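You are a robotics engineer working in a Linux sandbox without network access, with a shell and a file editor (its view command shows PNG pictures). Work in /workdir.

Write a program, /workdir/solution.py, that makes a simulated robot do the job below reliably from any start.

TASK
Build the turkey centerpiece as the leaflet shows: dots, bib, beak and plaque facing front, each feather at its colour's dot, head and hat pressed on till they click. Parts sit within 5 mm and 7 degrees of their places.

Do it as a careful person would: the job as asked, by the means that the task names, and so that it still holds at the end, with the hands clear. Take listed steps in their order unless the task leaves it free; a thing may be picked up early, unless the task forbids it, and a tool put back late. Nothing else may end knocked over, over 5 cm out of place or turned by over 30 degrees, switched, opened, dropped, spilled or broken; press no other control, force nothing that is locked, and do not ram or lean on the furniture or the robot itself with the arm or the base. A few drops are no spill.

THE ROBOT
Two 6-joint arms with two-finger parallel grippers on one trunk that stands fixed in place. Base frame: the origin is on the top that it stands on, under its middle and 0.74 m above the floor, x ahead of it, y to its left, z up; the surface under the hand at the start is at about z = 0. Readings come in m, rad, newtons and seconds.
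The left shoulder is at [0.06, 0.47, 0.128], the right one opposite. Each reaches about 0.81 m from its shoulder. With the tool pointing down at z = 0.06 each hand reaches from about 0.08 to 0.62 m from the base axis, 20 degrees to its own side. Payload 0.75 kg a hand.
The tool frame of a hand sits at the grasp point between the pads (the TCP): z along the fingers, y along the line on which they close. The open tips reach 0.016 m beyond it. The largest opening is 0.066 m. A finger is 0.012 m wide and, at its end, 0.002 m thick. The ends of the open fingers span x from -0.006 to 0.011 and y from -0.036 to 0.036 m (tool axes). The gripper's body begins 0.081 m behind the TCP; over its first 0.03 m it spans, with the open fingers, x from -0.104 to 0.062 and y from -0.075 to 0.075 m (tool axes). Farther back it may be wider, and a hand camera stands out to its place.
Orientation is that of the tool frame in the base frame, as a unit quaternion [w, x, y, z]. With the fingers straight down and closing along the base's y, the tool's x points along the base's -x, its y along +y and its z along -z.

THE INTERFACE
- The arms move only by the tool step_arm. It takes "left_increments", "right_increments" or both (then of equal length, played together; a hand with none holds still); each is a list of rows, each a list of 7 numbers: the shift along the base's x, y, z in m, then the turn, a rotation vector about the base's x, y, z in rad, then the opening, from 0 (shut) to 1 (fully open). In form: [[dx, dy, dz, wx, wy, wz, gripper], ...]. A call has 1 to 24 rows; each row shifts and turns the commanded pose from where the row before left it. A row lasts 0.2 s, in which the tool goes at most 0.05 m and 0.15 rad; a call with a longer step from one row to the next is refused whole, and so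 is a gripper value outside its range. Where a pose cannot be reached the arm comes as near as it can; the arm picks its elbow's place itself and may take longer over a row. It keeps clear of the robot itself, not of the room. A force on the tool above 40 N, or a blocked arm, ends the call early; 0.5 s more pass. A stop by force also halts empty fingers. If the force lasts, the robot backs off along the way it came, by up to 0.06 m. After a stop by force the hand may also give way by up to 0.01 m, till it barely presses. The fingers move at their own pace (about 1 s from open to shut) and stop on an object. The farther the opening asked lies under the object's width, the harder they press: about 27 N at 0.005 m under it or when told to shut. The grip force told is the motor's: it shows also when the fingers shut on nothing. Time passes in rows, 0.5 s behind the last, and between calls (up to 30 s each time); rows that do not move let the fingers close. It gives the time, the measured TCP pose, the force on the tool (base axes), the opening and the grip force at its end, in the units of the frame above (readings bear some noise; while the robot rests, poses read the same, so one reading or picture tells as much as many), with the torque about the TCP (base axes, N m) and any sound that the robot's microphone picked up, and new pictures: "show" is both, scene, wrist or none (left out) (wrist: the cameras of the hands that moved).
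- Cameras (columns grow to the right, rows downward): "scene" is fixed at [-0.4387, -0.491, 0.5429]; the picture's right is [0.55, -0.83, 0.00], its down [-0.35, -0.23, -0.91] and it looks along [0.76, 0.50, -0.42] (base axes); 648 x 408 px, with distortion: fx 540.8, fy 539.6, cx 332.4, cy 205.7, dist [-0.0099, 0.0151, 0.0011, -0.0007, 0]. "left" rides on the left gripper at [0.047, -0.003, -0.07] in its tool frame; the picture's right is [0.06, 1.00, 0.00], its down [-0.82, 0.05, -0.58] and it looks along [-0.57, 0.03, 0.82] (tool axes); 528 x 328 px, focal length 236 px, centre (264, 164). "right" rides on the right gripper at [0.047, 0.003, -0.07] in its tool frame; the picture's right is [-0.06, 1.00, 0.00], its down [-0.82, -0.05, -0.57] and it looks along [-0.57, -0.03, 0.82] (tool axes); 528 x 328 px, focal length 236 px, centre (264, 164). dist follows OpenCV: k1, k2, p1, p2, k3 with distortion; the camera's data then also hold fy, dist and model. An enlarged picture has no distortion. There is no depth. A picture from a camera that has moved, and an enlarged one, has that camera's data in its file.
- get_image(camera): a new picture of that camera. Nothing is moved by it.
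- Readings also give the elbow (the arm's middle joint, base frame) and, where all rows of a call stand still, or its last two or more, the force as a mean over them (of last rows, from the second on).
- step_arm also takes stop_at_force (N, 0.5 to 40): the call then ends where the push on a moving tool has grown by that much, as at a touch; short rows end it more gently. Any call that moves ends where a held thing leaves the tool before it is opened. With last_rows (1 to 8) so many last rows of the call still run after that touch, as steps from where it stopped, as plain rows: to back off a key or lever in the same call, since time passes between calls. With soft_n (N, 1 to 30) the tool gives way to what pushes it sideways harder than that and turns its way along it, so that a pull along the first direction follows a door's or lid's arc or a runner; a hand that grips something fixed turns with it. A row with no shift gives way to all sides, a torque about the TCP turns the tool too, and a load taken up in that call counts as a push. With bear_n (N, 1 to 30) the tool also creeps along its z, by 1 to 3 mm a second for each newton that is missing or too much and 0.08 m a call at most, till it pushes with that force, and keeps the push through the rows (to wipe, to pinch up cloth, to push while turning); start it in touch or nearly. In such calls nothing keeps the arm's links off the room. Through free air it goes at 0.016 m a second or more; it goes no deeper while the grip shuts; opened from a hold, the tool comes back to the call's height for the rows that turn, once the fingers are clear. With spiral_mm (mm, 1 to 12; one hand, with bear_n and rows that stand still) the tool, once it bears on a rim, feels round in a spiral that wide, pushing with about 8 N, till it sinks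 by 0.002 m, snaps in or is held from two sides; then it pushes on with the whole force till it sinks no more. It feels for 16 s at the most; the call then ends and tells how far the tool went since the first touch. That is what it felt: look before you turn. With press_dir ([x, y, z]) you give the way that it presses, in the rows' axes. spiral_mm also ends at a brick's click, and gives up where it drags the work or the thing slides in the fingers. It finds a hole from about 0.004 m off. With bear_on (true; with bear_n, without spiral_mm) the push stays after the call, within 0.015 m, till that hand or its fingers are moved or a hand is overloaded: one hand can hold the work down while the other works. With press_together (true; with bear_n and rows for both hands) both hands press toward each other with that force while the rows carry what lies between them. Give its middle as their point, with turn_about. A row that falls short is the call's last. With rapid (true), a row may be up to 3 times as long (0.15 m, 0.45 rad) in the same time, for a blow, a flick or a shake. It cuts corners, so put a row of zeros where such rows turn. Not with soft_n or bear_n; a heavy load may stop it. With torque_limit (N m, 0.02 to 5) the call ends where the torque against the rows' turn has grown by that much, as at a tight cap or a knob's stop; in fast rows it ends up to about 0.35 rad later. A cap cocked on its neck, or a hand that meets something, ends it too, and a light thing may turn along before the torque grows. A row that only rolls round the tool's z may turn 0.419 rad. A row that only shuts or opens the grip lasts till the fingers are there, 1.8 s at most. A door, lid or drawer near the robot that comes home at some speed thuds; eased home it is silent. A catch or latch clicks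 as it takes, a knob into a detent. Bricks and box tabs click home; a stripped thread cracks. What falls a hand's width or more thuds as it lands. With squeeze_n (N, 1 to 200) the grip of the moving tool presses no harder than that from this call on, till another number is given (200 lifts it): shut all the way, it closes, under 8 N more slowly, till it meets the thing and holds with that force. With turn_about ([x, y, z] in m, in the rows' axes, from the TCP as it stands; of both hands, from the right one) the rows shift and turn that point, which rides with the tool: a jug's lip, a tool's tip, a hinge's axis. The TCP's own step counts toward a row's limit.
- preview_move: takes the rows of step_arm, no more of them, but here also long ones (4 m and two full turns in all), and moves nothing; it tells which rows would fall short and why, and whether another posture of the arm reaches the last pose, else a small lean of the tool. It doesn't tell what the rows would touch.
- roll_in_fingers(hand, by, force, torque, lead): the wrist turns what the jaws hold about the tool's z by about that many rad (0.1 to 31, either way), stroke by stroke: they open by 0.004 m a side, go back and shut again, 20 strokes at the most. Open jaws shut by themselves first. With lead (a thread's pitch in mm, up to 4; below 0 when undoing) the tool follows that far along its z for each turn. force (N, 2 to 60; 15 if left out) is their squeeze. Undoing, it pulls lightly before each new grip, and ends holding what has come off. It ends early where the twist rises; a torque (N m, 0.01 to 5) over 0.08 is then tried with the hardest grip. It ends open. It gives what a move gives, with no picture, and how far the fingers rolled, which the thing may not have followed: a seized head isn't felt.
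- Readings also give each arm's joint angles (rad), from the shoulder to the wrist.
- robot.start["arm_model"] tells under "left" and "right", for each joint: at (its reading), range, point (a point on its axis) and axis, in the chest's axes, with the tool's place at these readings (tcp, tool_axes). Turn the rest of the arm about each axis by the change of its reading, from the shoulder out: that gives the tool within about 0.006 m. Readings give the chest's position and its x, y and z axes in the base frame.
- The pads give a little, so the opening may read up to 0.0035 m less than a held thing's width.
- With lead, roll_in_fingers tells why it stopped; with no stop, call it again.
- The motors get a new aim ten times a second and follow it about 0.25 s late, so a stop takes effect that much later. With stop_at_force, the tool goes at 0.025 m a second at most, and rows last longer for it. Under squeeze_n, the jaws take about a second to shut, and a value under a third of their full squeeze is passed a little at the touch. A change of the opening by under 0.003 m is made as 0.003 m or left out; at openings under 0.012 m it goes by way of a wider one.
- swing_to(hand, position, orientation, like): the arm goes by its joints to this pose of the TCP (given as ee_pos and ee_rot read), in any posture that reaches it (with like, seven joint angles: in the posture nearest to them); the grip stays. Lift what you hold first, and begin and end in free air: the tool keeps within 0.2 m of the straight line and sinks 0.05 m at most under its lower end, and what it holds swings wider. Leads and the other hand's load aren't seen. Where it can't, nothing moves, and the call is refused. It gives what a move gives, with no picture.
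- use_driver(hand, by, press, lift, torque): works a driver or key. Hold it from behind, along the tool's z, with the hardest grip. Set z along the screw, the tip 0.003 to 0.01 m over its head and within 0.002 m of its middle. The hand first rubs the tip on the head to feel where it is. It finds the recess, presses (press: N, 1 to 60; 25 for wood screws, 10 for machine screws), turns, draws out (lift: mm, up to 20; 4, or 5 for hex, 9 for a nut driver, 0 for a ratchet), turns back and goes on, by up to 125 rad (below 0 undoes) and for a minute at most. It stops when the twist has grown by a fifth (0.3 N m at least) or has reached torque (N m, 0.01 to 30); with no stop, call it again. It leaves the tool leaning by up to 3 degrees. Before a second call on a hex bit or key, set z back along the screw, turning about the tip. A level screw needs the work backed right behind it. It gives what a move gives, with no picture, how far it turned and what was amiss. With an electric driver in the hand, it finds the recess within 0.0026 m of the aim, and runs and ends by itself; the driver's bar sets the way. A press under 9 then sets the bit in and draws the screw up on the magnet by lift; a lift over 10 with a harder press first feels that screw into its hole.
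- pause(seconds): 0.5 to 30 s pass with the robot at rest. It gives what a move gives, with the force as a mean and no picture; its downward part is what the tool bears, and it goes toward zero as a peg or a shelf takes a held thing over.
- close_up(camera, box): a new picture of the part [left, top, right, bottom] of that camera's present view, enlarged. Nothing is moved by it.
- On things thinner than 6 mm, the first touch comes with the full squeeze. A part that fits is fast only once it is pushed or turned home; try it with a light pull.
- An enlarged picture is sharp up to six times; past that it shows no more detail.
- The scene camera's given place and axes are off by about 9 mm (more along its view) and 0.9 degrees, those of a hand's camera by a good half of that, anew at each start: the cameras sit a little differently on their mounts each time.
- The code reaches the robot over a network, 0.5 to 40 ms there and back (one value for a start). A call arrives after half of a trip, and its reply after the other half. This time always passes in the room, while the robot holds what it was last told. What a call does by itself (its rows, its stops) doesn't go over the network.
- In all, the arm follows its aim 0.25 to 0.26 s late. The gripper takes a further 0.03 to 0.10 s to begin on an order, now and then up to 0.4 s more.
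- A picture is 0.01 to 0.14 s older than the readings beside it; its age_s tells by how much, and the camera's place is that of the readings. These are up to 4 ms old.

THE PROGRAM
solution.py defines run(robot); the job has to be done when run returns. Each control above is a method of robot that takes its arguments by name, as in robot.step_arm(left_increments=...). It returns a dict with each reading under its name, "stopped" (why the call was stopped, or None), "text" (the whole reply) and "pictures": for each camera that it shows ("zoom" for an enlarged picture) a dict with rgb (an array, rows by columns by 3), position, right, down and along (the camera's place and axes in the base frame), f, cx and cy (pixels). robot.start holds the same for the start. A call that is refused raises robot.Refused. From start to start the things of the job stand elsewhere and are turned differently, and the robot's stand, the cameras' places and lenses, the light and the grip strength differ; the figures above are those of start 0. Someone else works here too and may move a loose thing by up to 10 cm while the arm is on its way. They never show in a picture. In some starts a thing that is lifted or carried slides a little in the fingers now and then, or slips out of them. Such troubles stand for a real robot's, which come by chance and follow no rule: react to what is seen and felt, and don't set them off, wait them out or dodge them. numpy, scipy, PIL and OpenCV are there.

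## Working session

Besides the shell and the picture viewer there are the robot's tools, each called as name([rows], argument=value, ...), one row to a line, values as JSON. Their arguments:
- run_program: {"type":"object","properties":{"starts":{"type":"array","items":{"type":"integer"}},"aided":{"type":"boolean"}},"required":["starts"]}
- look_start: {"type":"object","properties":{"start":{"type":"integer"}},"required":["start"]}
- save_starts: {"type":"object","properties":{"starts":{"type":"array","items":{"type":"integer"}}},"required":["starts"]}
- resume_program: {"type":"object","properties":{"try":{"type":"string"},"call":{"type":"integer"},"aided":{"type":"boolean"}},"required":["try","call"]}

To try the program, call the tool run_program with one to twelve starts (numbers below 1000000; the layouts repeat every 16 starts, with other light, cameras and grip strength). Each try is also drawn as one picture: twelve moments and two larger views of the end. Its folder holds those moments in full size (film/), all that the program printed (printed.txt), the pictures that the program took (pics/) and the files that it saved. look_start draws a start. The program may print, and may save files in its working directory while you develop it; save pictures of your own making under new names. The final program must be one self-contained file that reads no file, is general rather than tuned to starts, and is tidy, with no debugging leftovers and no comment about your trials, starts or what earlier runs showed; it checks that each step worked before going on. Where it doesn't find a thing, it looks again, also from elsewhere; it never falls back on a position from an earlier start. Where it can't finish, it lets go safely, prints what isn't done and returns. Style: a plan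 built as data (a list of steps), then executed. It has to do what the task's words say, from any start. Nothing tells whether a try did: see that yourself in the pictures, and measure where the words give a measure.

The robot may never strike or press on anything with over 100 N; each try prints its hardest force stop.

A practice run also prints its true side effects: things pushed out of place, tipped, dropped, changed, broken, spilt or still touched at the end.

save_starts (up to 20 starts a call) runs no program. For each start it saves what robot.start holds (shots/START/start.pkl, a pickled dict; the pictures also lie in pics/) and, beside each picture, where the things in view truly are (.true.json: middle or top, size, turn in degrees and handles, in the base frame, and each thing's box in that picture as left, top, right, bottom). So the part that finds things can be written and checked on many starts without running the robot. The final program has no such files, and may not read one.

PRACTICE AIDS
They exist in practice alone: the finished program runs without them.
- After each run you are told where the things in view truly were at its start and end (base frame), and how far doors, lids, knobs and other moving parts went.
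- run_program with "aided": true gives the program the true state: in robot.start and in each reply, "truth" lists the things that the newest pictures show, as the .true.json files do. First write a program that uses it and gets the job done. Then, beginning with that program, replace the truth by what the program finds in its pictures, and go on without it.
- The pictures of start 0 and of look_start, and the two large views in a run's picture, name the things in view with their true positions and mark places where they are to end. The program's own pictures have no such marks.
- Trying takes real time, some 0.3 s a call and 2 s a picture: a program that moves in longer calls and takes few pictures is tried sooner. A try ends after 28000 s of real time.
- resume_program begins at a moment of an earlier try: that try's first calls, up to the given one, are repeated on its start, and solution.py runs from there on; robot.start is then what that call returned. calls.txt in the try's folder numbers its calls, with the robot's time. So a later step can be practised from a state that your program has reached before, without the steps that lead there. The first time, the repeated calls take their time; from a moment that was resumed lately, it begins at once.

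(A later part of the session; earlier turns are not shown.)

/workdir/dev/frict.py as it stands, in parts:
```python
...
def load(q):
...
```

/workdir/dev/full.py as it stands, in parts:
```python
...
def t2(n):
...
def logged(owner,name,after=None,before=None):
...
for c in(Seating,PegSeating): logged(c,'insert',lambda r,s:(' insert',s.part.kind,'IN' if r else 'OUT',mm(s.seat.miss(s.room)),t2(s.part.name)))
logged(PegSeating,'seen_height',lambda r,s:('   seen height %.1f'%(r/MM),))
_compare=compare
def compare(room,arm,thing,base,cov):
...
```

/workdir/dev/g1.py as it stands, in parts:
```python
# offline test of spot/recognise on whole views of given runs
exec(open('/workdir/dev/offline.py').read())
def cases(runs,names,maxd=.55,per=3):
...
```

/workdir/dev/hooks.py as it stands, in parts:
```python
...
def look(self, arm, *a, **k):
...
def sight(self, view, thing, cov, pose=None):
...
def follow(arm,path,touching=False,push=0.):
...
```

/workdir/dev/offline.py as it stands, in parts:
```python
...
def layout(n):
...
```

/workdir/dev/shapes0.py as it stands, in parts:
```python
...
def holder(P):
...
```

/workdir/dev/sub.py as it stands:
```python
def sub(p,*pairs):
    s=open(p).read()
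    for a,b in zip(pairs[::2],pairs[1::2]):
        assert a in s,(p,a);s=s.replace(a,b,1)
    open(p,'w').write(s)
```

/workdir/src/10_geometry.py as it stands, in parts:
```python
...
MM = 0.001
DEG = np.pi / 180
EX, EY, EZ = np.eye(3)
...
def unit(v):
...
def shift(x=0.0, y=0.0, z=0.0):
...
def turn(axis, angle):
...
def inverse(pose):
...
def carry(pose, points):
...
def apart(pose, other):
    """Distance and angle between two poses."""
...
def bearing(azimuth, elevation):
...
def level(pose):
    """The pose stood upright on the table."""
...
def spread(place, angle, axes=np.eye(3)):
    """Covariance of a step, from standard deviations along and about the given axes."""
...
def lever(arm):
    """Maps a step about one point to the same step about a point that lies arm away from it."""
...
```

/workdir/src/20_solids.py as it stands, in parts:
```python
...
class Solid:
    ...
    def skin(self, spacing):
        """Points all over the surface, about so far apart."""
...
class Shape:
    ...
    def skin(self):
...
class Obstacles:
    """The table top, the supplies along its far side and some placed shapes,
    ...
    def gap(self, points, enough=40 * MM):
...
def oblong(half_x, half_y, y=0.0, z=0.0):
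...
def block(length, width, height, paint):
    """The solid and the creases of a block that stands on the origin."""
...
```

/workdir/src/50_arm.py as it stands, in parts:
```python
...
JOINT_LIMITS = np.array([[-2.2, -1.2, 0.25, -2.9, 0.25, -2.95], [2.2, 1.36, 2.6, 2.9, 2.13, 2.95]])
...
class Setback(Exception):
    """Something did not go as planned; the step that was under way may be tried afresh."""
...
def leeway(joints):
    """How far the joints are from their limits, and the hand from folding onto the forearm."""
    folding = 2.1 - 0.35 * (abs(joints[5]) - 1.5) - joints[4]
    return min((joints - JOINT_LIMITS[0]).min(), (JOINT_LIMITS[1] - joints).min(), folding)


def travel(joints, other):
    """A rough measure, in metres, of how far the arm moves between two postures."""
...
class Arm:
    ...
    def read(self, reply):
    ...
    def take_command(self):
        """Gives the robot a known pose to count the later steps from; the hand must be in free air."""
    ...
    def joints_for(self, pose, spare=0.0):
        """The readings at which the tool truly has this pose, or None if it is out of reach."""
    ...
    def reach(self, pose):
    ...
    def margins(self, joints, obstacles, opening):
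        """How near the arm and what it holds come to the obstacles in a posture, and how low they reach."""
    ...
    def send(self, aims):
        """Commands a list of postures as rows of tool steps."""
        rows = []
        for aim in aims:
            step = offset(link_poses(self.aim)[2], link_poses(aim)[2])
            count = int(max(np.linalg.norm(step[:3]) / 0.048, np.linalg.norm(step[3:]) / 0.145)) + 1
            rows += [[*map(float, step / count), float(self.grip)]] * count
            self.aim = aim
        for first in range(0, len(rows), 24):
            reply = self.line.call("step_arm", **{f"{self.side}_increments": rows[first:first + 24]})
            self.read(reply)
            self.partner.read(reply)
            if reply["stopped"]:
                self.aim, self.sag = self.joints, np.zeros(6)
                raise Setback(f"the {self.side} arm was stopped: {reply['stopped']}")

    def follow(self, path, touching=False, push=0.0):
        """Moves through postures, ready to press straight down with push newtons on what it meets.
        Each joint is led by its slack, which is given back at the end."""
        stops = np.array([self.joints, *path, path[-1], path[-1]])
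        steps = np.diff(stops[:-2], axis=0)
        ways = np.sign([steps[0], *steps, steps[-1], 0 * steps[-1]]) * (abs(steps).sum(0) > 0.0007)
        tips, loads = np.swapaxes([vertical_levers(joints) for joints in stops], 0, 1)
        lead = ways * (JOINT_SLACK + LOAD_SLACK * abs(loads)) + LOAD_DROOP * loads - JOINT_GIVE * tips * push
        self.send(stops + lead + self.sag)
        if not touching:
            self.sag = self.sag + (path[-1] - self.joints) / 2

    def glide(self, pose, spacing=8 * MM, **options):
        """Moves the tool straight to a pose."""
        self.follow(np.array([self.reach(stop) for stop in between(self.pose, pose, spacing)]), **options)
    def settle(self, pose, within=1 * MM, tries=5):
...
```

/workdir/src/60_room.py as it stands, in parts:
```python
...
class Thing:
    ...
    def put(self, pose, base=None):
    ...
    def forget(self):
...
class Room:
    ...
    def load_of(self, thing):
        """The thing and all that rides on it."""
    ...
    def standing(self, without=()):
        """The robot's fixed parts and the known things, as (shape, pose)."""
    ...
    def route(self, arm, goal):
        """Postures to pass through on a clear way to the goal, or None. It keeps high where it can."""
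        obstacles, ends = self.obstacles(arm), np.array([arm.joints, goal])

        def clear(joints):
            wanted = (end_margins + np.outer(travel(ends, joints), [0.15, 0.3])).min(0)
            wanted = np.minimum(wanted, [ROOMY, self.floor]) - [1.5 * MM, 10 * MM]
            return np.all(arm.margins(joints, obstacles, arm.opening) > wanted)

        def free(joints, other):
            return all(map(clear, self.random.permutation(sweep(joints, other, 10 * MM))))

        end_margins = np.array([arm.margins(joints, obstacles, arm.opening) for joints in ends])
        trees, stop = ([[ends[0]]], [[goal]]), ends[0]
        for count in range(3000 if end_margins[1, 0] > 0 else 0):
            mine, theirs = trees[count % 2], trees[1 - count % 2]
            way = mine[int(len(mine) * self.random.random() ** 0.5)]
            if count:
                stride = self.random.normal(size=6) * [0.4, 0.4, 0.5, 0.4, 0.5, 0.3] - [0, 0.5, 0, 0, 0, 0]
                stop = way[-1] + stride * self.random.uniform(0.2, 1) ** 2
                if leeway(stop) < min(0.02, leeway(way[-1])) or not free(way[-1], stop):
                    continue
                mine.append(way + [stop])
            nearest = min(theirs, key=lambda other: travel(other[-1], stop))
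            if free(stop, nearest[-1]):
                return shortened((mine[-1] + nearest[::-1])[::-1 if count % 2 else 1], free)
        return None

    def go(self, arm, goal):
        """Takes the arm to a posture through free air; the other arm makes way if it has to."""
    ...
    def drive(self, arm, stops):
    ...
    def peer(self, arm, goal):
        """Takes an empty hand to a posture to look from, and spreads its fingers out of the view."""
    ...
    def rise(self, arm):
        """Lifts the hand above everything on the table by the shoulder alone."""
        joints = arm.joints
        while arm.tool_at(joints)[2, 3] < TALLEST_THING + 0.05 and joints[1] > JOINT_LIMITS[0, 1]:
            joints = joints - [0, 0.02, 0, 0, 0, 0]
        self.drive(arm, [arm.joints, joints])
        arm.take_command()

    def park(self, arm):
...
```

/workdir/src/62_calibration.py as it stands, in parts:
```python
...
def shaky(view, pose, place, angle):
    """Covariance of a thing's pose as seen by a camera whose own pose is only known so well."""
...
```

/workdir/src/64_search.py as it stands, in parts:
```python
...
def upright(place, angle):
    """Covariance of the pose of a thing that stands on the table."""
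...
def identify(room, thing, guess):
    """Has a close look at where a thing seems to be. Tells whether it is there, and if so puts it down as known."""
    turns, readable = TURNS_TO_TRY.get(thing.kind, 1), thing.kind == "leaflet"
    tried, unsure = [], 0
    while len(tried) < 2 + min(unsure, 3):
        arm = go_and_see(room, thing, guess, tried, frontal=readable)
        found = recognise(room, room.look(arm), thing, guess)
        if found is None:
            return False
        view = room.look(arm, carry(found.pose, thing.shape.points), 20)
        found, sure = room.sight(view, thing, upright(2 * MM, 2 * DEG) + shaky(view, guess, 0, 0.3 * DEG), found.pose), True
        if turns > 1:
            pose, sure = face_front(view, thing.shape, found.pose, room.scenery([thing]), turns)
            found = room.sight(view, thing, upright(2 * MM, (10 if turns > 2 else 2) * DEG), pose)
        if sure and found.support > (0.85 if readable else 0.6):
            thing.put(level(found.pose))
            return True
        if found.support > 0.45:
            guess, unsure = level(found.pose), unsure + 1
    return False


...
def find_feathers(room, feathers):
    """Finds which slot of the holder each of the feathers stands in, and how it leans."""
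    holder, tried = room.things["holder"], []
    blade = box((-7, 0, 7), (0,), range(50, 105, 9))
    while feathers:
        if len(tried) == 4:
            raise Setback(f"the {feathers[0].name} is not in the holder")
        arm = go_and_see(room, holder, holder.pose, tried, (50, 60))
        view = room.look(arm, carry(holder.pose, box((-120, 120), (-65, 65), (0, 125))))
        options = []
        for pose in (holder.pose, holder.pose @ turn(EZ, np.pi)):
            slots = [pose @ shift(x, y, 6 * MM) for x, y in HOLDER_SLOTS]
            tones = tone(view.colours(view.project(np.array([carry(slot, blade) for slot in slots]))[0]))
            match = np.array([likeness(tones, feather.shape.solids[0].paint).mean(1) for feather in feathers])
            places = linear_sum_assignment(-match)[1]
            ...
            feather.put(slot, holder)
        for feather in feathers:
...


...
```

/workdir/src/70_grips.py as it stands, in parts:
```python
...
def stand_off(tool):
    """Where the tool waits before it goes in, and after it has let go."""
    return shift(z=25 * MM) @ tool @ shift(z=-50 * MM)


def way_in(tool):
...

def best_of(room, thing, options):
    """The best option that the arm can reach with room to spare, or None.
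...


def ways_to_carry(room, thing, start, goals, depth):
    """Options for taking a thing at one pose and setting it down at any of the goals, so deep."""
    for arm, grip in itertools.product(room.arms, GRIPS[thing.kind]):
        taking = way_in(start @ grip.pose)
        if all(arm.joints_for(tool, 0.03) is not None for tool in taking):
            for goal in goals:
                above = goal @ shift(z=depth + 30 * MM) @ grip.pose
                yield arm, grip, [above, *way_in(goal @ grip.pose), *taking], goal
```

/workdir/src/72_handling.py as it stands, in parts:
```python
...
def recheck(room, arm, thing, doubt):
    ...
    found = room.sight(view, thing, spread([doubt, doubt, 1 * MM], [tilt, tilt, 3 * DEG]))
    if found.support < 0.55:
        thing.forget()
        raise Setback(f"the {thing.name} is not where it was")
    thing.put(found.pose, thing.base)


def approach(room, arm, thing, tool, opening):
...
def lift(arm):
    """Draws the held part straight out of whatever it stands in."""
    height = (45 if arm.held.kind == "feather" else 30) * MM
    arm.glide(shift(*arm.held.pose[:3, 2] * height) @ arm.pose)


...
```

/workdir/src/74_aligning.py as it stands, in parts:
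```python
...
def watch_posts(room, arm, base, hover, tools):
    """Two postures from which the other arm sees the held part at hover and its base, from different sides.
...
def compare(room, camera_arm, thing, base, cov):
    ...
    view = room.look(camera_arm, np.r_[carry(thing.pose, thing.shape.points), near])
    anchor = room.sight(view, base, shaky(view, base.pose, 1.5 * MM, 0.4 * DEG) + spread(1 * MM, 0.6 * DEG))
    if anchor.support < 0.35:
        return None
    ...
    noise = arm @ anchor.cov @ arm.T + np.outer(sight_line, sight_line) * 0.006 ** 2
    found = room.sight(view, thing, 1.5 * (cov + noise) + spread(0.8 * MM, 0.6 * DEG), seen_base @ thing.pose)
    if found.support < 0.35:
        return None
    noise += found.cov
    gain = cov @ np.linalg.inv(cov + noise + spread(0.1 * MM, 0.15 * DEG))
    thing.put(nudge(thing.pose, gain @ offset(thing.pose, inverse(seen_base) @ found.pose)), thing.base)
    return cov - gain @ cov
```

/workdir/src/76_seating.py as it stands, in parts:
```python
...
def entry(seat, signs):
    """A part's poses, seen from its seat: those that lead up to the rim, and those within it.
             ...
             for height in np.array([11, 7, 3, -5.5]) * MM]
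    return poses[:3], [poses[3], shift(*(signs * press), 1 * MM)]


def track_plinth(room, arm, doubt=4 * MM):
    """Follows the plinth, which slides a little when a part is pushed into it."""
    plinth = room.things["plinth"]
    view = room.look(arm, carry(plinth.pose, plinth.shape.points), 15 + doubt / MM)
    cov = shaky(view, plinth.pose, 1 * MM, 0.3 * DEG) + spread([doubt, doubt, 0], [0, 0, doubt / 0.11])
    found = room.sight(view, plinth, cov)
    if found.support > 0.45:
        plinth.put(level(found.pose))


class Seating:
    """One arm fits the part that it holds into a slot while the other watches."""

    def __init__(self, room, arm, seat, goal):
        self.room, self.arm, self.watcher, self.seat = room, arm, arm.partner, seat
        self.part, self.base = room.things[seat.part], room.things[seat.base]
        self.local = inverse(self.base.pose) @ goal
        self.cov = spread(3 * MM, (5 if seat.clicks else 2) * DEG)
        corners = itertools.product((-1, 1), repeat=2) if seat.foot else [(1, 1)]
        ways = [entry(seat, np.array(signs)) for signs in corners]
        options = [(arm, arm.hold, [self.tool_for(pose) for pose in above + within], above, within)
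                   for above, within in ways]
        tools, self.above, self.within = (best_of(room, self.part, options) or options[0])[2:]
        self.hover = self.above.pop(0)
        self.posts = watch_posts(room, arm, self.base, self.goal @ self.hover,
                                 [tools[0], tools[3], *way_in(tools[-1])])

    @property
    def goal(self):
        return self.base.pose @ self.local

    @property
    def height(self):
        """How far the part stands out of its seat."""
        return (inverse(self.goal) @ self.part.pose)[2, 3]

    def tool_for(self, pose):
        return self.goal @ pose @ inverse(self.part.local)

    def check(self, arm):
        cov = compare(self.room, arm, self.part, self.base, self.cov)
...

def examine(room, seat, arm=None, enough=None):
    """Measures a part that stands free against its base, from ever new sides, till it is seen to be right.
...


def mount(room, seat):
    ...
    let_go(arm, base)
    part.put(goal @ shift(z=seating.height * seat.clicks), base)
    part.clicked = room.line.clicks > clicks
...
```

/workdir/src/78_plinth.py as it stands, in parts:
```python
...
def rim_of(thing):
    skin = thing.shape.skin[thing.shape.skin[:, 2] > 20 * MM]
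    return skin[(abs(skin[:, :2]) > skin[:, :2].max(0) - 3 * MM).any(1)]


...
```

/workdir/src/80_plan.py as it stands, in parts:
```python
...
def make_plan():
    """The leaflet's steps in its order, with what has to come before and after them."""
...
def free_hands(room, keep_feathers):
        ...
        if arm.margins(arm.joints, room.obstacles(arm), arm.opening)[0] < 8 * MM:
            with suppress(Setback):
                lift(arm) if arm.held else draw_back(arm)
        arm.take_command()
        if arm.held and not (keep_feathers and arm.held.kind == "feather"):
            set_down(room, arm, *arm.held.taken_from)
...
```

```bash
cd /workdir
cat > /tmp/e.py <<'E'
exec(open('/workdir/dev/sub.py').read())
sub('src/50_arm.py','''    """How far the joints are from their limits, and the hand from folding onto the forearm."""
    folding = 2.1 - 0.35 * (abs(joints[5]) - 1.5) - joints[4]
    return min((joints - JOINT_LIMITS[0]).min(), (JOINT_LIMITS[1] - joints).min(), folding)
''','''    """How far the joints are from their limits, the hand from folding onto the forearm,
    and the wrist from coming over the shoulder."""
    folding = 2.1 - 0.35 * (abs(joints[5]) - 1.5) - joints[4]
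    overhead = np.sin(joints[1]) + np.sin(joints[1] + joints[2]) - 0.25
    return min((joints - JOINT_LIMITS[0]).min(), (JOINT_LIMITS[1] - joints).min(), folding, overhead)
''','''            if reply["stopped"]:
                self.aim, self.sag = self.joints, np.zeros(6)
                raise Setback(f"the {self.side} arm was stopped: {reply['stopped']}")
''','''            if reply["stopped"] or "out of reach" in reply["text"]:
                self.aim, self.sag = self.joints, np.zeros(6)
                raise Setback(f"the {self.side} arm was stopped: {reply['stopped'] or 'out of reach'}")
''','''        if not touching:
            self.sag = self.sag + (path[-1] - self.joints) / 2
''','''        if not touching:
            if travel(self.joints, path[-1]) > 35 * MM:
                raise Setback(f"the {self.side} arm did not get to where it was sent")
            self.sag = self.sag + (path[-1] - self.joints) / 2
''')
sub('src/60_room.py','''            return np.all(arm.margins(joints, obstacles, arm.opening) > wanted)
''','''            return leeway(joints) > least_leeway and np.all(arm.margins(joints, obstacles, arm.opening) > wanted)
''','''        trees, stop =''','''        least_leeway = min(0.02, *map(leeway, ends)) - 0.02
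        trees, stop =''','''                if leeway(stop) < min(0.02, leeway(way[-1])) or not free(way[-1], stop):''',
'''                if leeway(stop) < least_leeway or not free(way[-1], stop):''',
'''        self.drive(arm, [arm.joints, joints])
        arm.take_command()
''','''        with suppress(Setback):
            self.drive(arm, [arm.joints, joints])
        arm.take_command()
''')
sub('src/78_plinth.py','''    skin = thing.shape.skin[thing.shape.skin[:, 2] > 20 * MM]
    return skin[(abs(skin[:, :2]) > skin[:, :2].max(0) - 3 * MM).any(1)]
''','''    """Points all round the sides of a block."""
    corners = oblong(*thing.shape.points[:, :2].max(0) / MM, z=20)
    return np.vstack([np.linspace(a, b, 40) for a, b in zip(corners, np.roll(corners, -1, 0))])
''')
sub('src/72_handling.py','''    if found.support < 0.55:
        thing.forget()
''','''    if found.support < 0.55:
        base = thing.base
        thing.forget()
        if base and base.kind == "holder":
            base.forget()
''')
sub('src/64_search.py','''        found, sure = room.sight(view, thing, upright(2 * MM, 2 * DEG) + shaky(view, guess, 0, 0.3 * DEG), found.pose), True
        if turns > 1:
''','''        found, sure = room.sight(view, thing, upright(2 * MM, 2 * DEG) + shaky(view, guess, 0, 0.3 * DEG), found.pose), True
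        if len(room.load_of(thing)) > 1:
            found.pose = min(found.pose, found.pose @ turn(EZ, np.pi), key=lambda pose: apart(pose, thing.last_seen)[1])
        elif turns > 1:
''','''        if len(tried) == 4:
            raise''','''        if len(tried) == 4:
            holder.forget()
            raise''')
sub('src/74_aligning.py','''    anchor = room.sight(view, base, shaky(view, base.pose, 1.5 * MM, 0.4 * DEG) + spread(1 * MM, 0.6 * DEG))
''','''    wobble = spread(1 * MM, (1.2 if base.kind in ("body", "head") else 0.6) * DEG)
    anchor = room.sight(view, base, shaky(view, base.pose, 1.5 * MM, 0.4 * DEG) + wobble)
''','''    found = room.sight(view, thing, 1.5 * (cov + noise) + spread(0.8 * MM, 0.6 * DEG), seen_base @ thing.pose)
    if found.support < 0.35:
''','''    found = room.sight(view, thing, 1.5 * (cov + noise) + spread(0.8 * MM, 0.6 * DEG), seen_base @ thing.pose)
    if found.support < 0.7:
        wide = cov + spread(4 * MM, 5 * DEG)
        farther = room.sight(view, thing, wide + noise, seen_base @ thing.pose)
        if farther.support > max(found.support + 0.12, 0.6):
            found, cov = farther, wide
    if found.support < 0.35:
''')
s=open('src/76_seating.py').read()
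a=s.index('def track_plinth');b=s.index('def examine')
s=s[:a]+'''def track_plinth(room, arm, doubt=4 * MM):
    """Follows the plinth, which slides a little when a part is pushed into it. Tells whether it was seen."""
    plinth = room.things["plinth"]
    view = room.look(arm, carry(plinth.pose, plinth.shape.points), 15 + doubt / MM)
    cov = shaky(view, plinth.pose, 1 * MM, 0.3 * DEG) + spread([doubt, doubt, 0], [0, 0, doubt / 0.11])
    found = room.sight(view, plinth, cov)
    if found.support > 0.45:
        plinth.put(level(found.pose))
    return found.support > 0.45


class Seating:
    """One arm fits the part that it holds into a slot while the other watches."""

    def __init__(self, room, arm, seat, goal):
        self.room, self.arm, self.watcher, self.seat = room, arm, arm.partner, seat
        self.part, self.base = room.things[seat.part], room.things[seat.base]
        self.local = inverse(self.base.pose) @ goal
        self.cov = self.hover = self.above = self.within = self.posts = None

    @property
    def goal(self):
        return self.base.pose @ self.local

    @property
    def miss(self):
        """Where the part is, seen from its seat."""
        return (inverse(self.goal) @ self.part.pose)[:3, 3]

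    def tool_for(self, pose):
        return self.goal @ pose @ inverse(self.part.local)

    def draw_near(self):
        """Chooses the way into the seat and the places to watch from, and brings the part over the seat."""
        room, arm, seat = self.room, self.arm, self.seat
        corners = itertools.product((-1, 1), repeat=2) if seat.foot else [(1, 1)]
        ways = [entry(seat, np.array(signs)) for signs in corners]
        options = [(arm, arm.hold, [self.tool_for(pose) for pose in above + within], above, within)
                   for above, within in ways]
        tools, self.above, self.within = (best_of(room, self.part, options) or options[0])[2:]
        self.hover = self.above.pop(0)
        self.posts = watch_posts(room, arm, self.base, self.goal @ self.hover,
                                 [tools[0], tools[3], *way_in(tools[-1])])
        room.go(arm, arm.reach(self.tool_for(self.hover @ shift(z=15 * MM))))
        arm.glide(self.tool_for(self.hover))

    def check(self, arm):
        cov = compare(self.room, arm, self.part, self.base, self.cov)
        self.cov = self.cov if cov is None else cov
        return cov is not None

    def line_up(self, slide, twist, pivot):
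        """Measures the part against its base from two sides and from the hand that holds it, given how far
        it may have slid, twisted and pivoted between the pads. Tells whether it was seen well enough."""
        to_part = lever(self.part.pose[:3, 3] - self.arm.pose[:3, 3])
        self.cov = spread(slide, twist) + to_part @ spread(0, [0, pivot, 0], self.arm.pose[:3, :3]) @ to_part.T
        seen = 0
        for post in sorted(self.posts, key=lambda joints: travel(joints, self.watcher.joints)):
            self.room.peer(self.watcher, post)
            seen += self.check(self.watcher)
        return seen + self.check(self.arm) > 1

    def insert(self):
        """Leads the part past the rim and pushes it down; tells whether it got there."""
        for pose in self.above:
            self.arm.glide(self.tool_for(pose))
        for pose in self.within:
            self.arm.glide(self.tool_for(pose), 2.5 * MM, touching=True)
        for beyond in (2, 5, 8) if self.miss[2] < self.seat.depth - 3 * MM else ():
            aside = np.clip(self.miss[:2], -2.5 * MM, 2.5 * MM)
            self.arm.glide(self.tool_for(shift(*aside, -beyond * MM)), 2.5 * MM, touching=True)
            if self.miss[2] < 1.5 * MM:
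                break
        return self.miss[2] < 3.5 * MM and np.linalg.norm(self.miss[:2]) < 6 * MM

    def back_off(self):
        way_out = self.goal[:3, 2] * (self.hover[2, 3] - self.miss[2])
        self.arm.glide(shift(*way_out) @ self.arm.pose, 4 * MM, touching=True)
        self.arm.glide(self.tool_for(self.hover))
        track_plinth(self.room, self.watcher)

    def fit_part(self):
        self.draw_near()
        for failures in range(3):
            if not self.arm.grips:
                raise Setback(f"the {self.part.name} has slipped out of the fingers")
            if self.line_up(3 * MM, (5 if self.seat.clicks else 2) * DEG, (4 if failures else 2) * DEG):
                if self.insert():
                    return
                self.back_off()
            elif not track_plinth(self.room, self.watcher, 10 * MM):
                self.room.things["plinth"].forget()
                raise Setback("the plinth is not where it was")
        raise Setback(f"the {self.part.name} does not go into its place")


class PegSeating(Seating):
    """The same for a part that goes on a peg, as far as a light push takes it."""

    def sight_base(self, pose):
        view = self.room.look(self.watcher, carry(pose, self.base.shape.points), 20)
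        cov = shaky(view, pose, 0.5 * MM, 0.2 * DEG) + spread([1 * MM, 1 * MM, 4 * MM], 1 * DEG)
        return self.room.sight(view, self.base, cov, pose)

    def base_follows(self):
        """Gives the part a tug too short to pull its base out of the plinth, and tells whether that rises too."""
        before = self.sight_base(self.base.pose)
        self.arm.glide(shift(z=6 * MM) @ self.arm.pose, 2.5 * MM, touching=True)
        after = self.sight_base(before.pose)
        sight_line = unit(self.base.middle - (self.watcher.pose @ self.watcher.mount)[:3, 3])
        upward = EZ - sight_line[2] * sight_line
        rise = (carry(after.pose, self.base.shape.centre) - carry(before.pose, self.base.shape.centre)) @ upward
        return rise / upward[2] > 1.3 * MM

    def insert(self):
        arm, depth, clicks = self.arm, self.seat.depth, self.room.line.clicks
        arm.glide(self.tool_for(shift(z=depth + 6 * MM)))
        arm.settle(self.tool_for(shift(z=depth + 2.5 * MM)), tries=6)
        inside = self.tool_for(self.within[0])
        for push in (1, 3, 6):
            arm.glide(inside, 2.5 * MM, touching=True, push=push)
        arm.follow([arm.joints], touching=True, push=1)
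        if self.room.line.clicks > clicks or self.miss[2] < depth - 3.5 * MM:
            return True
        self.line_up(1.5 * MM, 2 * DEG, 2 * DEG)
        if self.miss[2] + 0.4 * np.linalg.norm(self.miss[:2]) < depth + 0.3 * MM:
            return True
        caught = self.base_follows()
        if caught:
            arm.glide(inside, 2.5 * MM, touching=True, push=6)
            arm.follow([arm.joints], touching=True, push=1)
        return caught


'''+s[b:]
s=s.replace('seating.height * seat.clicks','min(seating.miss[2], 6 * MM) * seat.clicks')
s=s.replace("[poses[3], shift(*(signs * press), 1 * MM)]","[poses[3], shift(*(signs * press), seat.depth - 5.5 * MM), shift(*(signs * press), 1 * MM)]")
open('src/76_seating.py','w').write(s)
sub('dev/full.py',"logged(PegSeating,'seen_height',lambda r,s:('   seen height %.1f'%(r/MM),))",
"logged(PegSeating,'base_follows',lambda r,s:('   follows',r,t2(s.base.name)))\nlogged(PegSeating,'line_up',lambda r,s,*a:('   lined',r,(s.miss/MM).round(1),t2(s.part.name),t2(s.base.name)))")
E
python3 /tmp/e.py && grep -n "text" dev/fake.py | head -3; ./build.sh dev/hooks.py dev/full.py; for s in 0 2; do python3 dev/fake.py $s 2>&1 | tail -4 | cut -c1-200; done
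```

```text
Setback at 'press the head home': the head does not click home with its beak to the front.
The turkey is built.
BAD **fan 468.4/-120/0 **yel 342.4/39/0 **gre 239.5/39/-20 **ora 477.9/39/-20 **red 387.2/39/-40 **pur 474.7/39/-60 **tea 381.4/39/-40 **pin 301.9/39/-60 **bod 297.4/-124/0 **hea 344.2/-178/0 **hat 55
Setback at 'fit the purple feather': the left arm cannot reach that far.
Setback at 'fit the purple feather': the left arm cannot reach that far.
Not done: fit the purple feather; fit the teal feather; fit the pink feather; fit the body; set the head on; press the head home; set the hat on; press the hat home; fit the plaque; look the turkey ov
BAD **fan 182.2/98/0 **yel 298.0/65/0 **gre 299.7/65/-20 **ora 464.6/65/-20 **red 357.1/65/-40 **pur 338.1/65/-60 **tea 437.6/65/-40 **pin 420.4/65/-60 **bod 343.6/-21/0 **hea 191.4/161/0 **hat 325.6/
```

```bash
cd /workdir && cat dev/fake.py; sed -n '/fit the purple/,$p' /tmp/fake/dev.txt | head -20 | cut -c1-150
```

```text
# kinematic stand-in for the robot: catches crashes before a real try
import pickle,sys,os,json,glob,numpy as np
sys.path.insert(0,'/workdir/dev');import kin0
class Fake:
    class Refused(Exception): pass
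    def __init__(s,n):
        s.start=pickle.load(open(f'/workdir/shots/{n}/start.pkl','rb'));s.state=dict(s.start);s.g={}
        s.start['truth']=[t for f in glob.glob(f'/workdir/shots/{n}/pics/*.true.json') for t in json.load(open(f))['things']]
    def step_arm(s,**a):
        s.state["t"]=0
        for h in('left','right'):
            rows=a.get(h+'_increments')
            if rows is None: continue
            assert 0<len(rows)<=24
            R=kin0.qR(s.state[h+'_ee_rot']);p=np.array(s.state[h+'_ee_pos'])
            for r in rows:
                assert np.linalg.norm(r[:3])<=.05 and np.linalg.norm(r[3:6])<=.15 and 0<=r[6]<=1
                p=p+r[:3];R=kin0.Rv(r[3:6])@R
            s.state[h+'_ee_rot']=kin0.Rq(R);s.state[h+'_ee_pos']=list(p);s.state[h+'_opening']=.066*rows[-1][6] or max(0,s.state[h+'_opening']-.017) if rows[-1][6] or s.g.get(h) else s.state[h+'_opening'];s.g[h]=rows[-1][6]
        return dict(s.state,heard='snap' if np.random.rand()<.05 else None)
    def swing_to(s,hand,position,orientation): return dict(s.state)
    def get_image(s,camera): return dict(pictures=s.start['pictures'])
    def close_up(s,camera,box):
        assert 0<=box[0]<box[2]<=528 and 0<=box[1]<box[3]<=328,box
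        return dict(pictures=dict(zoom=s.start['pictures'][camera]))
if __name__=='__main__':
    os.makedirs('/tmp/fake',exist_ok=True);os.chdir('/tmp/fake');G={}
    exec(compile(open('/workdir/solution.py').read(),'solution.py','exec'),G)
    def fit(view,shape,pose,cov,others=(),rounds=4): return G['Fit'](pose,cov*.01,1.,100)
    G['fit']=fit;G['Room'].white_balance=lambda s,v:np.ones(3)
    def find(room,t,views): t.put(G['true_pose'](t.name) if t.name in G['DEV']['truth'] else G['shift'](.1,-.3))
    G['find']=find;G['find_feathers']=lambda room,fs:[f.put(G['true_pose'](f.name),room.things['holder']) for f in fs]
    G['face_front']=lambda v,s,p,o,c:(p,False)
    G['run'](Fake(int(sys.argv[1])))
[232] == fit the purple feather t 0 cpu 9
[238]    recheck sup 1.00 [0. 0. 0. 0. 0. 0.]
[240]    recheck sup 1.00 [0. 0. 0. 0. 0. 0.]
[242]  took purple feather left lean 50 op 6.1
[243] !! SETBACK in mount : the left arm cannot reach that far
[245] !! SETBACK in mount : the left arm cannot reach that far
[247] !! SETBACK in mount : the left arm cannot reach that far
[249] !! SETBACK in mount : the left arm cannot reach that far
[251] !! SETBACK in mount : the left arm cannot reach that far
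[261]  set down [0.37 0.2 ]
[263] VERDICT BAD **fan 182.2/98/0 **yel 298.0/65/0 **gre 299.7/65/-20 **ora 464.6/65/-20 **red 357.1/65/-40 **pur 338.1/65/-60 **tea 437.6/65/-40 **p
[263] cpu 9 s, wall 9 s
```

```bash
cd /workdir && cat > /tmp/e.py <<'E'
exec(open('/workdir/dev/sub.py').read())
sub('src/70_grips.py','''        taking = way_in(start @ grip.pose)
''','''        taking = [start @ shift(z=lift_height(thing)) @ grip.pose, *way_in(start @ grip.pose)]
''','''def best_of(''','''def lift_height(thing):
    return (45 if thing.kind == "feather" else 30) * MM


def best_of(''')
sub('src/72_handling.py','''    height = (45 if arm.held.kind == "feather" else 30) * MM
    arm.glide(shift(*arm.held.pose[:3, 2] * height) @ arm.pose)''','''    arm.glide(shift(*arm.held.pose[:3, 2] * lift_height(arm.held)) @ arm.pose)''')
E
python3 /tmp/e.py; ./build.sh dev/hooks.py dev/full.py; sed -i "s#os.makedirs('/tmp/fake',exist_ok=True);os.chdir('/tmp/fake')#D='/tmp/fake/'+sys.argv[1];os.makedirs(D,exist_ok=True);os.chdir(D)#" dev/fake.py
cat > dev/fakeall.sh <<'E'
#!/bin/bash
# kinematic dry runs of all layouts, summarised
cd /workdir; seq ${1:-0} ${2:-15} | xargs -P2 -I{} sh -c 'python3 dev/fake.py {} > /tmp/fake_{}.out 2>&1'
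for s in $(seq ${1:-0} ${2:-15}); do echo "$s: $(grep -h 'slide' /tmp/fake/$s/dev.txt | sed 's/.*slide//' | tr '\n' ';' | cut -c1-90) leans $(grep took /tmp/fake/$s/dev.txt | awk '{for(i=1;i<=NF;i++) if($i=="lean") printf "%s%s ",substr($(i-1),1,1),$(i+1)}') $(tail -1 /tmp/fake/$s/dev.txt)"; grep -hv '^BAD\|^The turkey\|click home' /tmp/fake_$s.out | cut -c1-130 | uniq -c | head -4; done
E
chmod +x dev/fakeall.sh; dev/fakeall.sh
```

```text
0:  16 [106.4 -23.   -4. ] to [0.31 0.05]; leans l0 r20 l0 l0 l0 l10 l30 l10 l20 r30 r20 r20 r10  [546] cpu 21 s, wall 21 s
1:  47 [-20.6 -50.  156.3] to [0.33 0.07]; leans l0 r30 l0 l0 l10 l0 l20 l0 l20 r10 r20 r20 l0 l0 l0 l0 l0 r30 r10  [651] cpu 22 s, wall 22 s
2:  53 [  80.3   45.  -147.5] to [ 0.34 -0.03]; leans r0 r10 r40 r50 l50 r50 l50  [263] cpu 10 s, wall 10 s
      5 Setback at 'fit the purple feather': the left arm cannot reach that far.
      1 Not done: fit the purple feather; fit the teal feather; fit the pink feather; fit the body; set the head on; press the head home; 
3:  54 [-72.6  64.  178. ] to [0.31 0.05]; 10 [-11.2   9.8  27.4] to [0.31 0.05]; leans r10 l0 r20 l0 l0 l0 l10 l30 l10 l40 l10 r20 r20 r20  [507] cpu 20 s, wall 20 s
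4:  43 [ -22.6  -62.  -141. ] to [0.31 0.05]; leans l0 r0 r20 l0 l0 l0 l10 l30 l10 l20 r20 r20 r20 r20  [505] cpu 20 s, wall 20 s
5:  41 [  37.3  -40.  -132. ] to [0.31 0.05]; leans l0 r20 l0 l0 l0 l10 l30 l10 l20 r20 r20 l0 l0 r20 r10  [602] cpu 24 s, wall 23 s
6:  25 [110.4  70.2 -45.5] to [0.34 0.01]; leans l10 r20 l20 l10 l10 l20 l30 l20 l40 r10 r10 l10 r20 r20  [553] cpu 21 s, wall 21 s
7:  18 [-46.6   2.  -49. ] to [0.31 0.05]; leans l0 r20 l0 l0 l0 l10 l30 l10 l20 r10 r20 l0 l0 r20 r20  [532] cpu 21 s, wall 21 s
8:  19 [ 50.3 -99.1  29. ] to [0.31 0.05]; leans l0 r20 l0 l0 l0 l10 l30 l10 l20 r30 r20 l0 r30 r20  [567] cpu 22 s, wall 22 s
9:  41 [ 116.4   21.  -123.8] to [ 0.31 -0.  ]; leans l0 r10 l10 l0 l0 l20 l30 l20 l30 r10 r10 r10 r10 r20  [516] cpu 23 s, wall 23 s
10:  leans  [63] cpu 2 s, wall 2 s
      1 Traceback (most recent call last):
      1   File "/workdir/dev/fake.py", line 34, in <module>
      1     G['run'](Fake(int(sys.argv[1])))
      1     ~~~~~~~~^^^^^^^^^^^^^^^^^^^^^^^^
11:  34 [-72.6  29.2 107.4] to [0.31 0.04]; leans l10 r20 l0 l20 l0 l10 l30 l10 l20 r20 r10 r20 l0 l0 r20 r20  [553] cpu 23 s, wall 22 s
12:  45 [-74.6  77.8 139. ] to [0.31 0.05]; leans l10 r10 r20 l0 l0 l0 l20 l30 l0 l10 r20 r20 r20 r20  [538] cpu 24 s, wall 24 s
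13:  21 [-59.8 117.9  32. ] to [ 0.3  -0.05]; leans r0 r0 r50 l40  [172] cpu 8 s, wall 8 s
      5 Setback at 'fit the green feather': the left arm cannot reach that far.
      1 Not done: fit the green feather; fit the orange feather; fit the red feather; fit the purple feather; fit the teal feather; fit th
14:  12 [70.6 15.8 -4. ] to [0.31 0.05]; leans l0 r20 l0 l0 l0 l10 l30 l10 l20 l10 r20 r20 r20  [478] cpu 20 s, wall 20 s
15:  24 [-10.6 160.1 -23. ] to [0.31 0.05]; 7 [-2.4 36.4 -5.2] to [0.31 0.05]; leans r10 l0 r0 l10 l30 l30 l30 l10  [231] cpu 10 s, wall 10 s
      5 Setback at 'fit the fan': there is no clear way for the left arm.
      1 Not done: fit the fan; fit the yellow feather; fit the green feather; fit the orange feather; fit the red feather; fit the purple 
```

```bash
cd /workdir && tail -3 /tmp/fake_10.out; tail -12 /tmp/fake/15/dev.txt | cut -c1-120; cat dev/offline.py; python3 - <<'E'
import json,glob
for s in (2,13,15,6,9):
    T={t['name']:t for f in glob.glob(f'/workdir/shots/{s}/pics/*.true.json') for t in json.load(open(f))['things']}
    print(s,*['%s %d,%d y%d;'%(k.split()[-1],t['centre'][0]*1000,t['centre'][1]*1000,t['yaw']) for k,t in T.items() if not k.endswith('feather') and k.split()[-1] in('plinth','fan','body','head','hat','plaque','holder','leaflet')])
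E
```

```text
    t = DEV['truth'][name]
        ~~~~~~~~~~~~^^^^^^
KeyError: 'teal feather'
[192]    recheck sup 1.00 [0. 0. 0. 0. 0. 0.]
[194]    recheck sup 1.00 [0. 0. 0. 0. 0. 0.]
[196]  took fan left lean 30 op 17.6
[197] !! SETBACK in mount : there is no clear way for the left arm
[208]  set down [ 0.18 -0.1 ]
[212]    recheck sup 1.00 [0. 0. 0. 0. 0. 0.]
[214]    recheck sup 1.00 [0. 0. 0. 0. 0. 0.]
[216]  took fan left lean 10 op 17.6
[217] !! SETBACK in mount : there is no clear way for the left arm
[228]  set down [ 0.18 -0.1 ]
[231] VERDICT BAD **fan 327.9/-145/0 **yel 314.2/76/0 **gre 192.8/76/-20 **ora 384.8/76/-20 **red 315.2/76/-40 **pur 423
[231] cpu 10 s, wall 10 s
exec(open('/workdir/dev/core.py').read())
class R0:
    def __init__(s,n): s.start=pickle.load(open(f'/workdir/shots/{n}/start.pkl','rb'))
def layout(n):
    room=Room(R0(n));T={}
    for f in glob.glob(f'/workdir/shots/{n}/pics/*.true.json'):
        for t in json.load(open(f))['things']: T[NAMES.get(t['name'],t['name'])]=t
    for k,t in T.items():
        if k in room.things:
            P=shift(*t['centre'][:2],t['foot_top_z'][0])@turn(EZ,t['yaw']*DEG)
            room.things[k].put(P@shift(y=5*MM) if k=='head' else P)

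    return room
JOBS=[('fan','plinth',shift(0,56*MM,18*MM),14*MM,1)]+[(c+' feather','fan',fan_spoke(c)@shift(z=46*MM),20*MM,2) for c in 'yellow green orange red purple teal pink'.split()]+[('body','plinth',shift(0,-2*MM,20*MM),12*MM,1),('head','body',shift(z=84*MM),7*MM,1),('hat','head',shift(z=35.7*MM),7*MM,24),('plaque','plinth',shift(0,-60*MM,20*MM),12*MM,1)]
2 plinth 262,-75 y177; fan 376,-269 y-85; body 524,-294 y156; plaque 163,-338 y-75; head 265,-228 y-22; hat 268,-367 y84; holder 331,222 y-118; leaflet 621,215 y-88;
13 plinth 362,-168 y-7; fan 382,-379 y-93; body 231,-478 y-168; plaque 187,-289 y-125; head 249,-399 y-93; hat 317,-503 y31; leaflet 590,329 y-81; holder 360,210 y-93;
15 plinth 323,-110 y49; fan 359,-391 y-96; body 493,-372 y27; plaque 185,-322 y-105; head 262,-400 y-70; hat 302,-512 y167;
6 plinth 232,-60 y77; fan 467,-275 y-121; body 67,-124 y23; plaque 195,-292 y-79; head 275,-402 y-108; hat 392,-414 y-21; holder 240,224 y-79; leaflet 548,352 y-82;
9 plinth 196,-21 y152; fan 460,-201 y-126; body 192,-190 y-78; plaque 84,-301 y-56; head 207,-266 y-69; hat 298,-354 y129; holder 402,262 y-87; leaflet 618,199 y-87;
```

```bash
cd /workdir && cat > /tmp/e.py <<'E'
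exec(open('/workdir/dev/sub.py').read())
sub('src/50_arm.py','''    """How far the joints are from their limits, the hand from folding onto the forearm,
    and the wrist from coming over the shoulder."""
''','''    """How far the joints are from their limits, the elbow from stretching,
    the hand from folding onto the forearm, and the wrist from coming over the shoulder."""
    stretching = (joints[2] ** 2 - JOINT_LIMITS[0, 2] ** 2) / 4
''','''(JOINT_LIMITS[1] - joints).min(), folding, overhead)''','''(JOINT_LIMITS[1] - joints).min(), stretching, folding, overhead)''')
E
python3 /tmp/e.py; cat > dev/places.py <<'E'
# places.py N: merit of plinth places (polar about the left shoulder)
exec(open('/workdir/dev/offline.py').read())
room=layout(int(sys.argv[1]));seats=make_plan()[2].arguments[0];plinth=room.things['plinth']
for k,t in room.things.items():
    if t.kind=='feather': t.put(t.pose,room.things['holder'])
def quality(pose):
    kept={t:(t.base,t.local) for t in room.things.values()};plinth.put(pose);out=[]
    try:
        for seat in seats:
            part,goals=room.things[seat.part],seat.goals(room)
            o=best_of(room,part,ways_to_carry(room,part,part.pose if part.kind=='feather' else goals[0],goals,seat.depth))
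            if not o: return None
            out.append((o[0].side[0],min(leeway(o[0].joints_for(t)) for t in o[2]),np.degrees(np.arccos(-o[1].pose[2,2]))));part.put(goals[0],room.things[seat.base])
        return out
    finally:
        for t,(b,l) in kept.items(): t.base,t.local=b,l
O=Obstacles(room.standing([plinth]));rim=rim_of(plinth);sh=np.array([.06,.47]);res=[];n=0
for az,r,a in itertools.product(range(-80,-45,3),np.arange(.40,.62,.02),range(-180,180,15)):
    P=shift(*(sh+r*bearing(az*DEG,0)[:2]))@turn(EZ,(az+90+a)*DEG)
    if O.gap(carry(P,rim))>15*MM:
        n+=1;q=quality(P)
        if q: res.append((min(x[1] for x in q),az,r,a,P[:2,3],q))
print(n,len(res))
for m,az,r,a,p,q in sorted(res,key=lambda e:-e[0])[:12]: print('%.2f az %d r %.2f a %d'%(m,az,r,a),p,*['%s%d/%d'%(s,100*l,round(e)) for s,l,e in q])
E
(python3 dev/places.py 2 > /tmp/p2.txt &  python3 dev/places.py 13 > /tmp/p13.txt; wait); cat /tmp/p2.txt /tmp/p13.txt
```

```text
584 4
0.06 az -74 r 0.46 a -30 [0.19 0.03] l43/0 l26/0 l20/20 l47/0 l33/0 l21/20 l25/50 l5/50 r35/20 r32/20 l25/10 r32/20
0.03 az -71 r 0.54 a 0 [ 0.24 -0.04] r30/20 l7/0 l8/20 l8/20 l6/20 l11/50 l6/20 l3/20 r35/10 r25/10 r25/10 r55/20
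0.03 az -71 r 0.56 a 0 [ 0.24 -0.06] r27/10 r12/50 r14/40 l3/30 l4/40 l5/50 l4/40 l3/40 r40/10 r24/0 r28/10 r52/20
0.03 az -68 r 0.56 a 0 [ 0.27 -0.05] r32/20 r12/50 r9/40 l3/30 l4/40 l3/40 l4/40 l3/40 r33/10 r29/10 r25/10 r49/20
660 3
0.03 az -71 r 0.54 a 0 [ 0.24 -0.04] r30/20 l7/0 l8/20 l8/20 l6/20 l11/50 l6/20 l3/20 r35/10 r25/10 r25/10 r55/20
0.03 az -71 r 0.56 a 0 [ 0.24 -0.06] r27/10 r5/50 r13/40 l3/30 l4/40 l5/50 l4/40 l3/40 r40/10 r24/0 r28/10 r52/20
0.03 az -68 r 0.56 a 0 [ 0.27 -0.05] r32/20 r5/50 l3/30 l3/30 l4/40 l3/40 l4/40 l3/40 r33/10 r29/10 r25/10 r49/20
```

```bash
cd /workdir && cat > /tmp/e.py <<'E'
exec(open('/workdir/dev/sub.py').read())
sub('src/70_grips.py','shift(z=25 * MM) @ tool @ shift(z=-50 * MM)','shift(z=15 * MM) @ tool @ shift(z=-47 * MM)','depth + 30 * MM','depth + 20 * MM')
sub('src/76_seating.py','self.tool_for(self.hover @ shift(z=15 * MM))','self.tool_for(shift(z=8 * MM) @ self.hover)',
'''                                 [tools[0], tools[3], *way_in(tools[-1])])''','''                                 [tools[0], tools[3], *way_in(self.tool_for(np.eye(4)))])''')
sub('dev/places.py','range(-80,-45,3),np.arange(.40,.62,.02),range(-180,180,15)','range(-80,-45,2),np.arange(.42,.58,.01),range(-40,30,5)','>15*MM','>10*MM','[:12]','[:7]')
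E
python3 /tmp/e.py;(python3 dev/places.py 2 > /tmp/p2.txt &  python3 dev/places.py 13 > /tmp/p13.txt; wait); cat /tmp/p2.txt /tmp/p13.txt;(python3 dev/places.py 6 > /tmp/p2.txt &  python3 dev/places.py 9 > /tmp/p13.txt; wait); cat /tmp/p2.txt /tmp/p13.txt
```

```text
750 91
0.13 az -72 r 0.51 a 5 [ 0.22 -0.02] l32/0 l22/30 l21/10 l17/20 l12/20 l17/50 l21/10 l20/20 r32/10 r29/10 r24/10 r56/20
0.11 az -74 r 0.48 a -15 [0.19 0.01] l41/0 l25/0 l23/20 l35/0 l39/20 l44/50 l22/40 l10/40 r29/10 r26/10 r32/20 r26/20
0.11 az -72 r 0.52 a 0 [ 0.22 -0.02] l29/0 l15/0 l16/20 l16/20 l14/20 l19/50 l14/20 l10/20 r35/10 r25/10 r25/10 r58/20
0.10 az -72 r 0.52 a 5 [ 0.22 -0.02] l29/0 l19/30 l18/10 l14/20 l9/20 l15/50 l18/10 l18/20 r35/10 r31/10 r26/10 r54/20
0.09 az -74 r 0.49 a -20 [ 0.2 -0. ] l37/0 l27/10 l19/20 l35/0 l43/10 l45/50 l24/50 l9/50 r32/10 r27/10 l25/20 r32/20
0.09 az -72 r 0.49 a -20 [0.21 0.  ] l37/0 l27/10 l19/20 l35/0 l43/10 l47/40 l24/50 l9/50 r29/10 r26/10 l25/20 r27/20
0.09 az -74 r 0.47 a -20 [0.19 0.02] l43/0 l27/0 l24/20 l41/0 l41/10 l30/50 l23/40 l8/40 r27/10 r24/10 l25/10 r28/20
728 80
0.25 az -74 r 0.42 a 0 [0.18 0.07] l61/0 l25/0 l37/0 l30/0 l29/20 l44/50 l34/0 l27/10 r26/20 r25/20 l27/0 l25/20
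0.24 az -74 r 0.42 a -5 [0.18 0.07] l60/0 l25/0 l37/0 l37/0 l26/10 l43/50 l27/0 l30/20 r27/20 l24/10 l27/0 r38/20
0.09 az -74 r 0.49 a -20 [ 0.2 -0. ] l37/0 l27/10 l24/30 l36/0 l42/10 l45/50 l24/50 l9/50 r32/10 r27/10 l25/20 r32/20
0.09 az -72 r 0.49 a -20 [0.21 0.  ] l37/0 l27/10 l24/30 l36/0 l43/10 l47/40 l24/50 l9/50 r29/10 r26/10 l25/20 r27/20
0.09 az -70 r 0.51 a -15 [ 0.23 -0.01] l31/0 l25/20 l15/20 l27/0 l32/10 l35/50 l20/50 l9/50 r30/10 r27/10 r34/20 r58/20
0.08 az -74 r 0.49 a -15 [ 0.2 -0. ] l38/0 l26/10 l20/20 l32/0 l34/20 l41/50 l26/50 l8/40 r32/10 r26/10 r34/20 r29/20
0.08 az -72 r 0.53 a 10 [ 0.22 -0.03] l26/0 l17/20 l22/20 l17/40 l11/40 l7/50 l22/10 l22/10 r36/10 r25/10 r25/10 r49/20
Still running in the background as job /tmp/bash_jobs.1000/7c39cec88ce6 (pid 6791).
```

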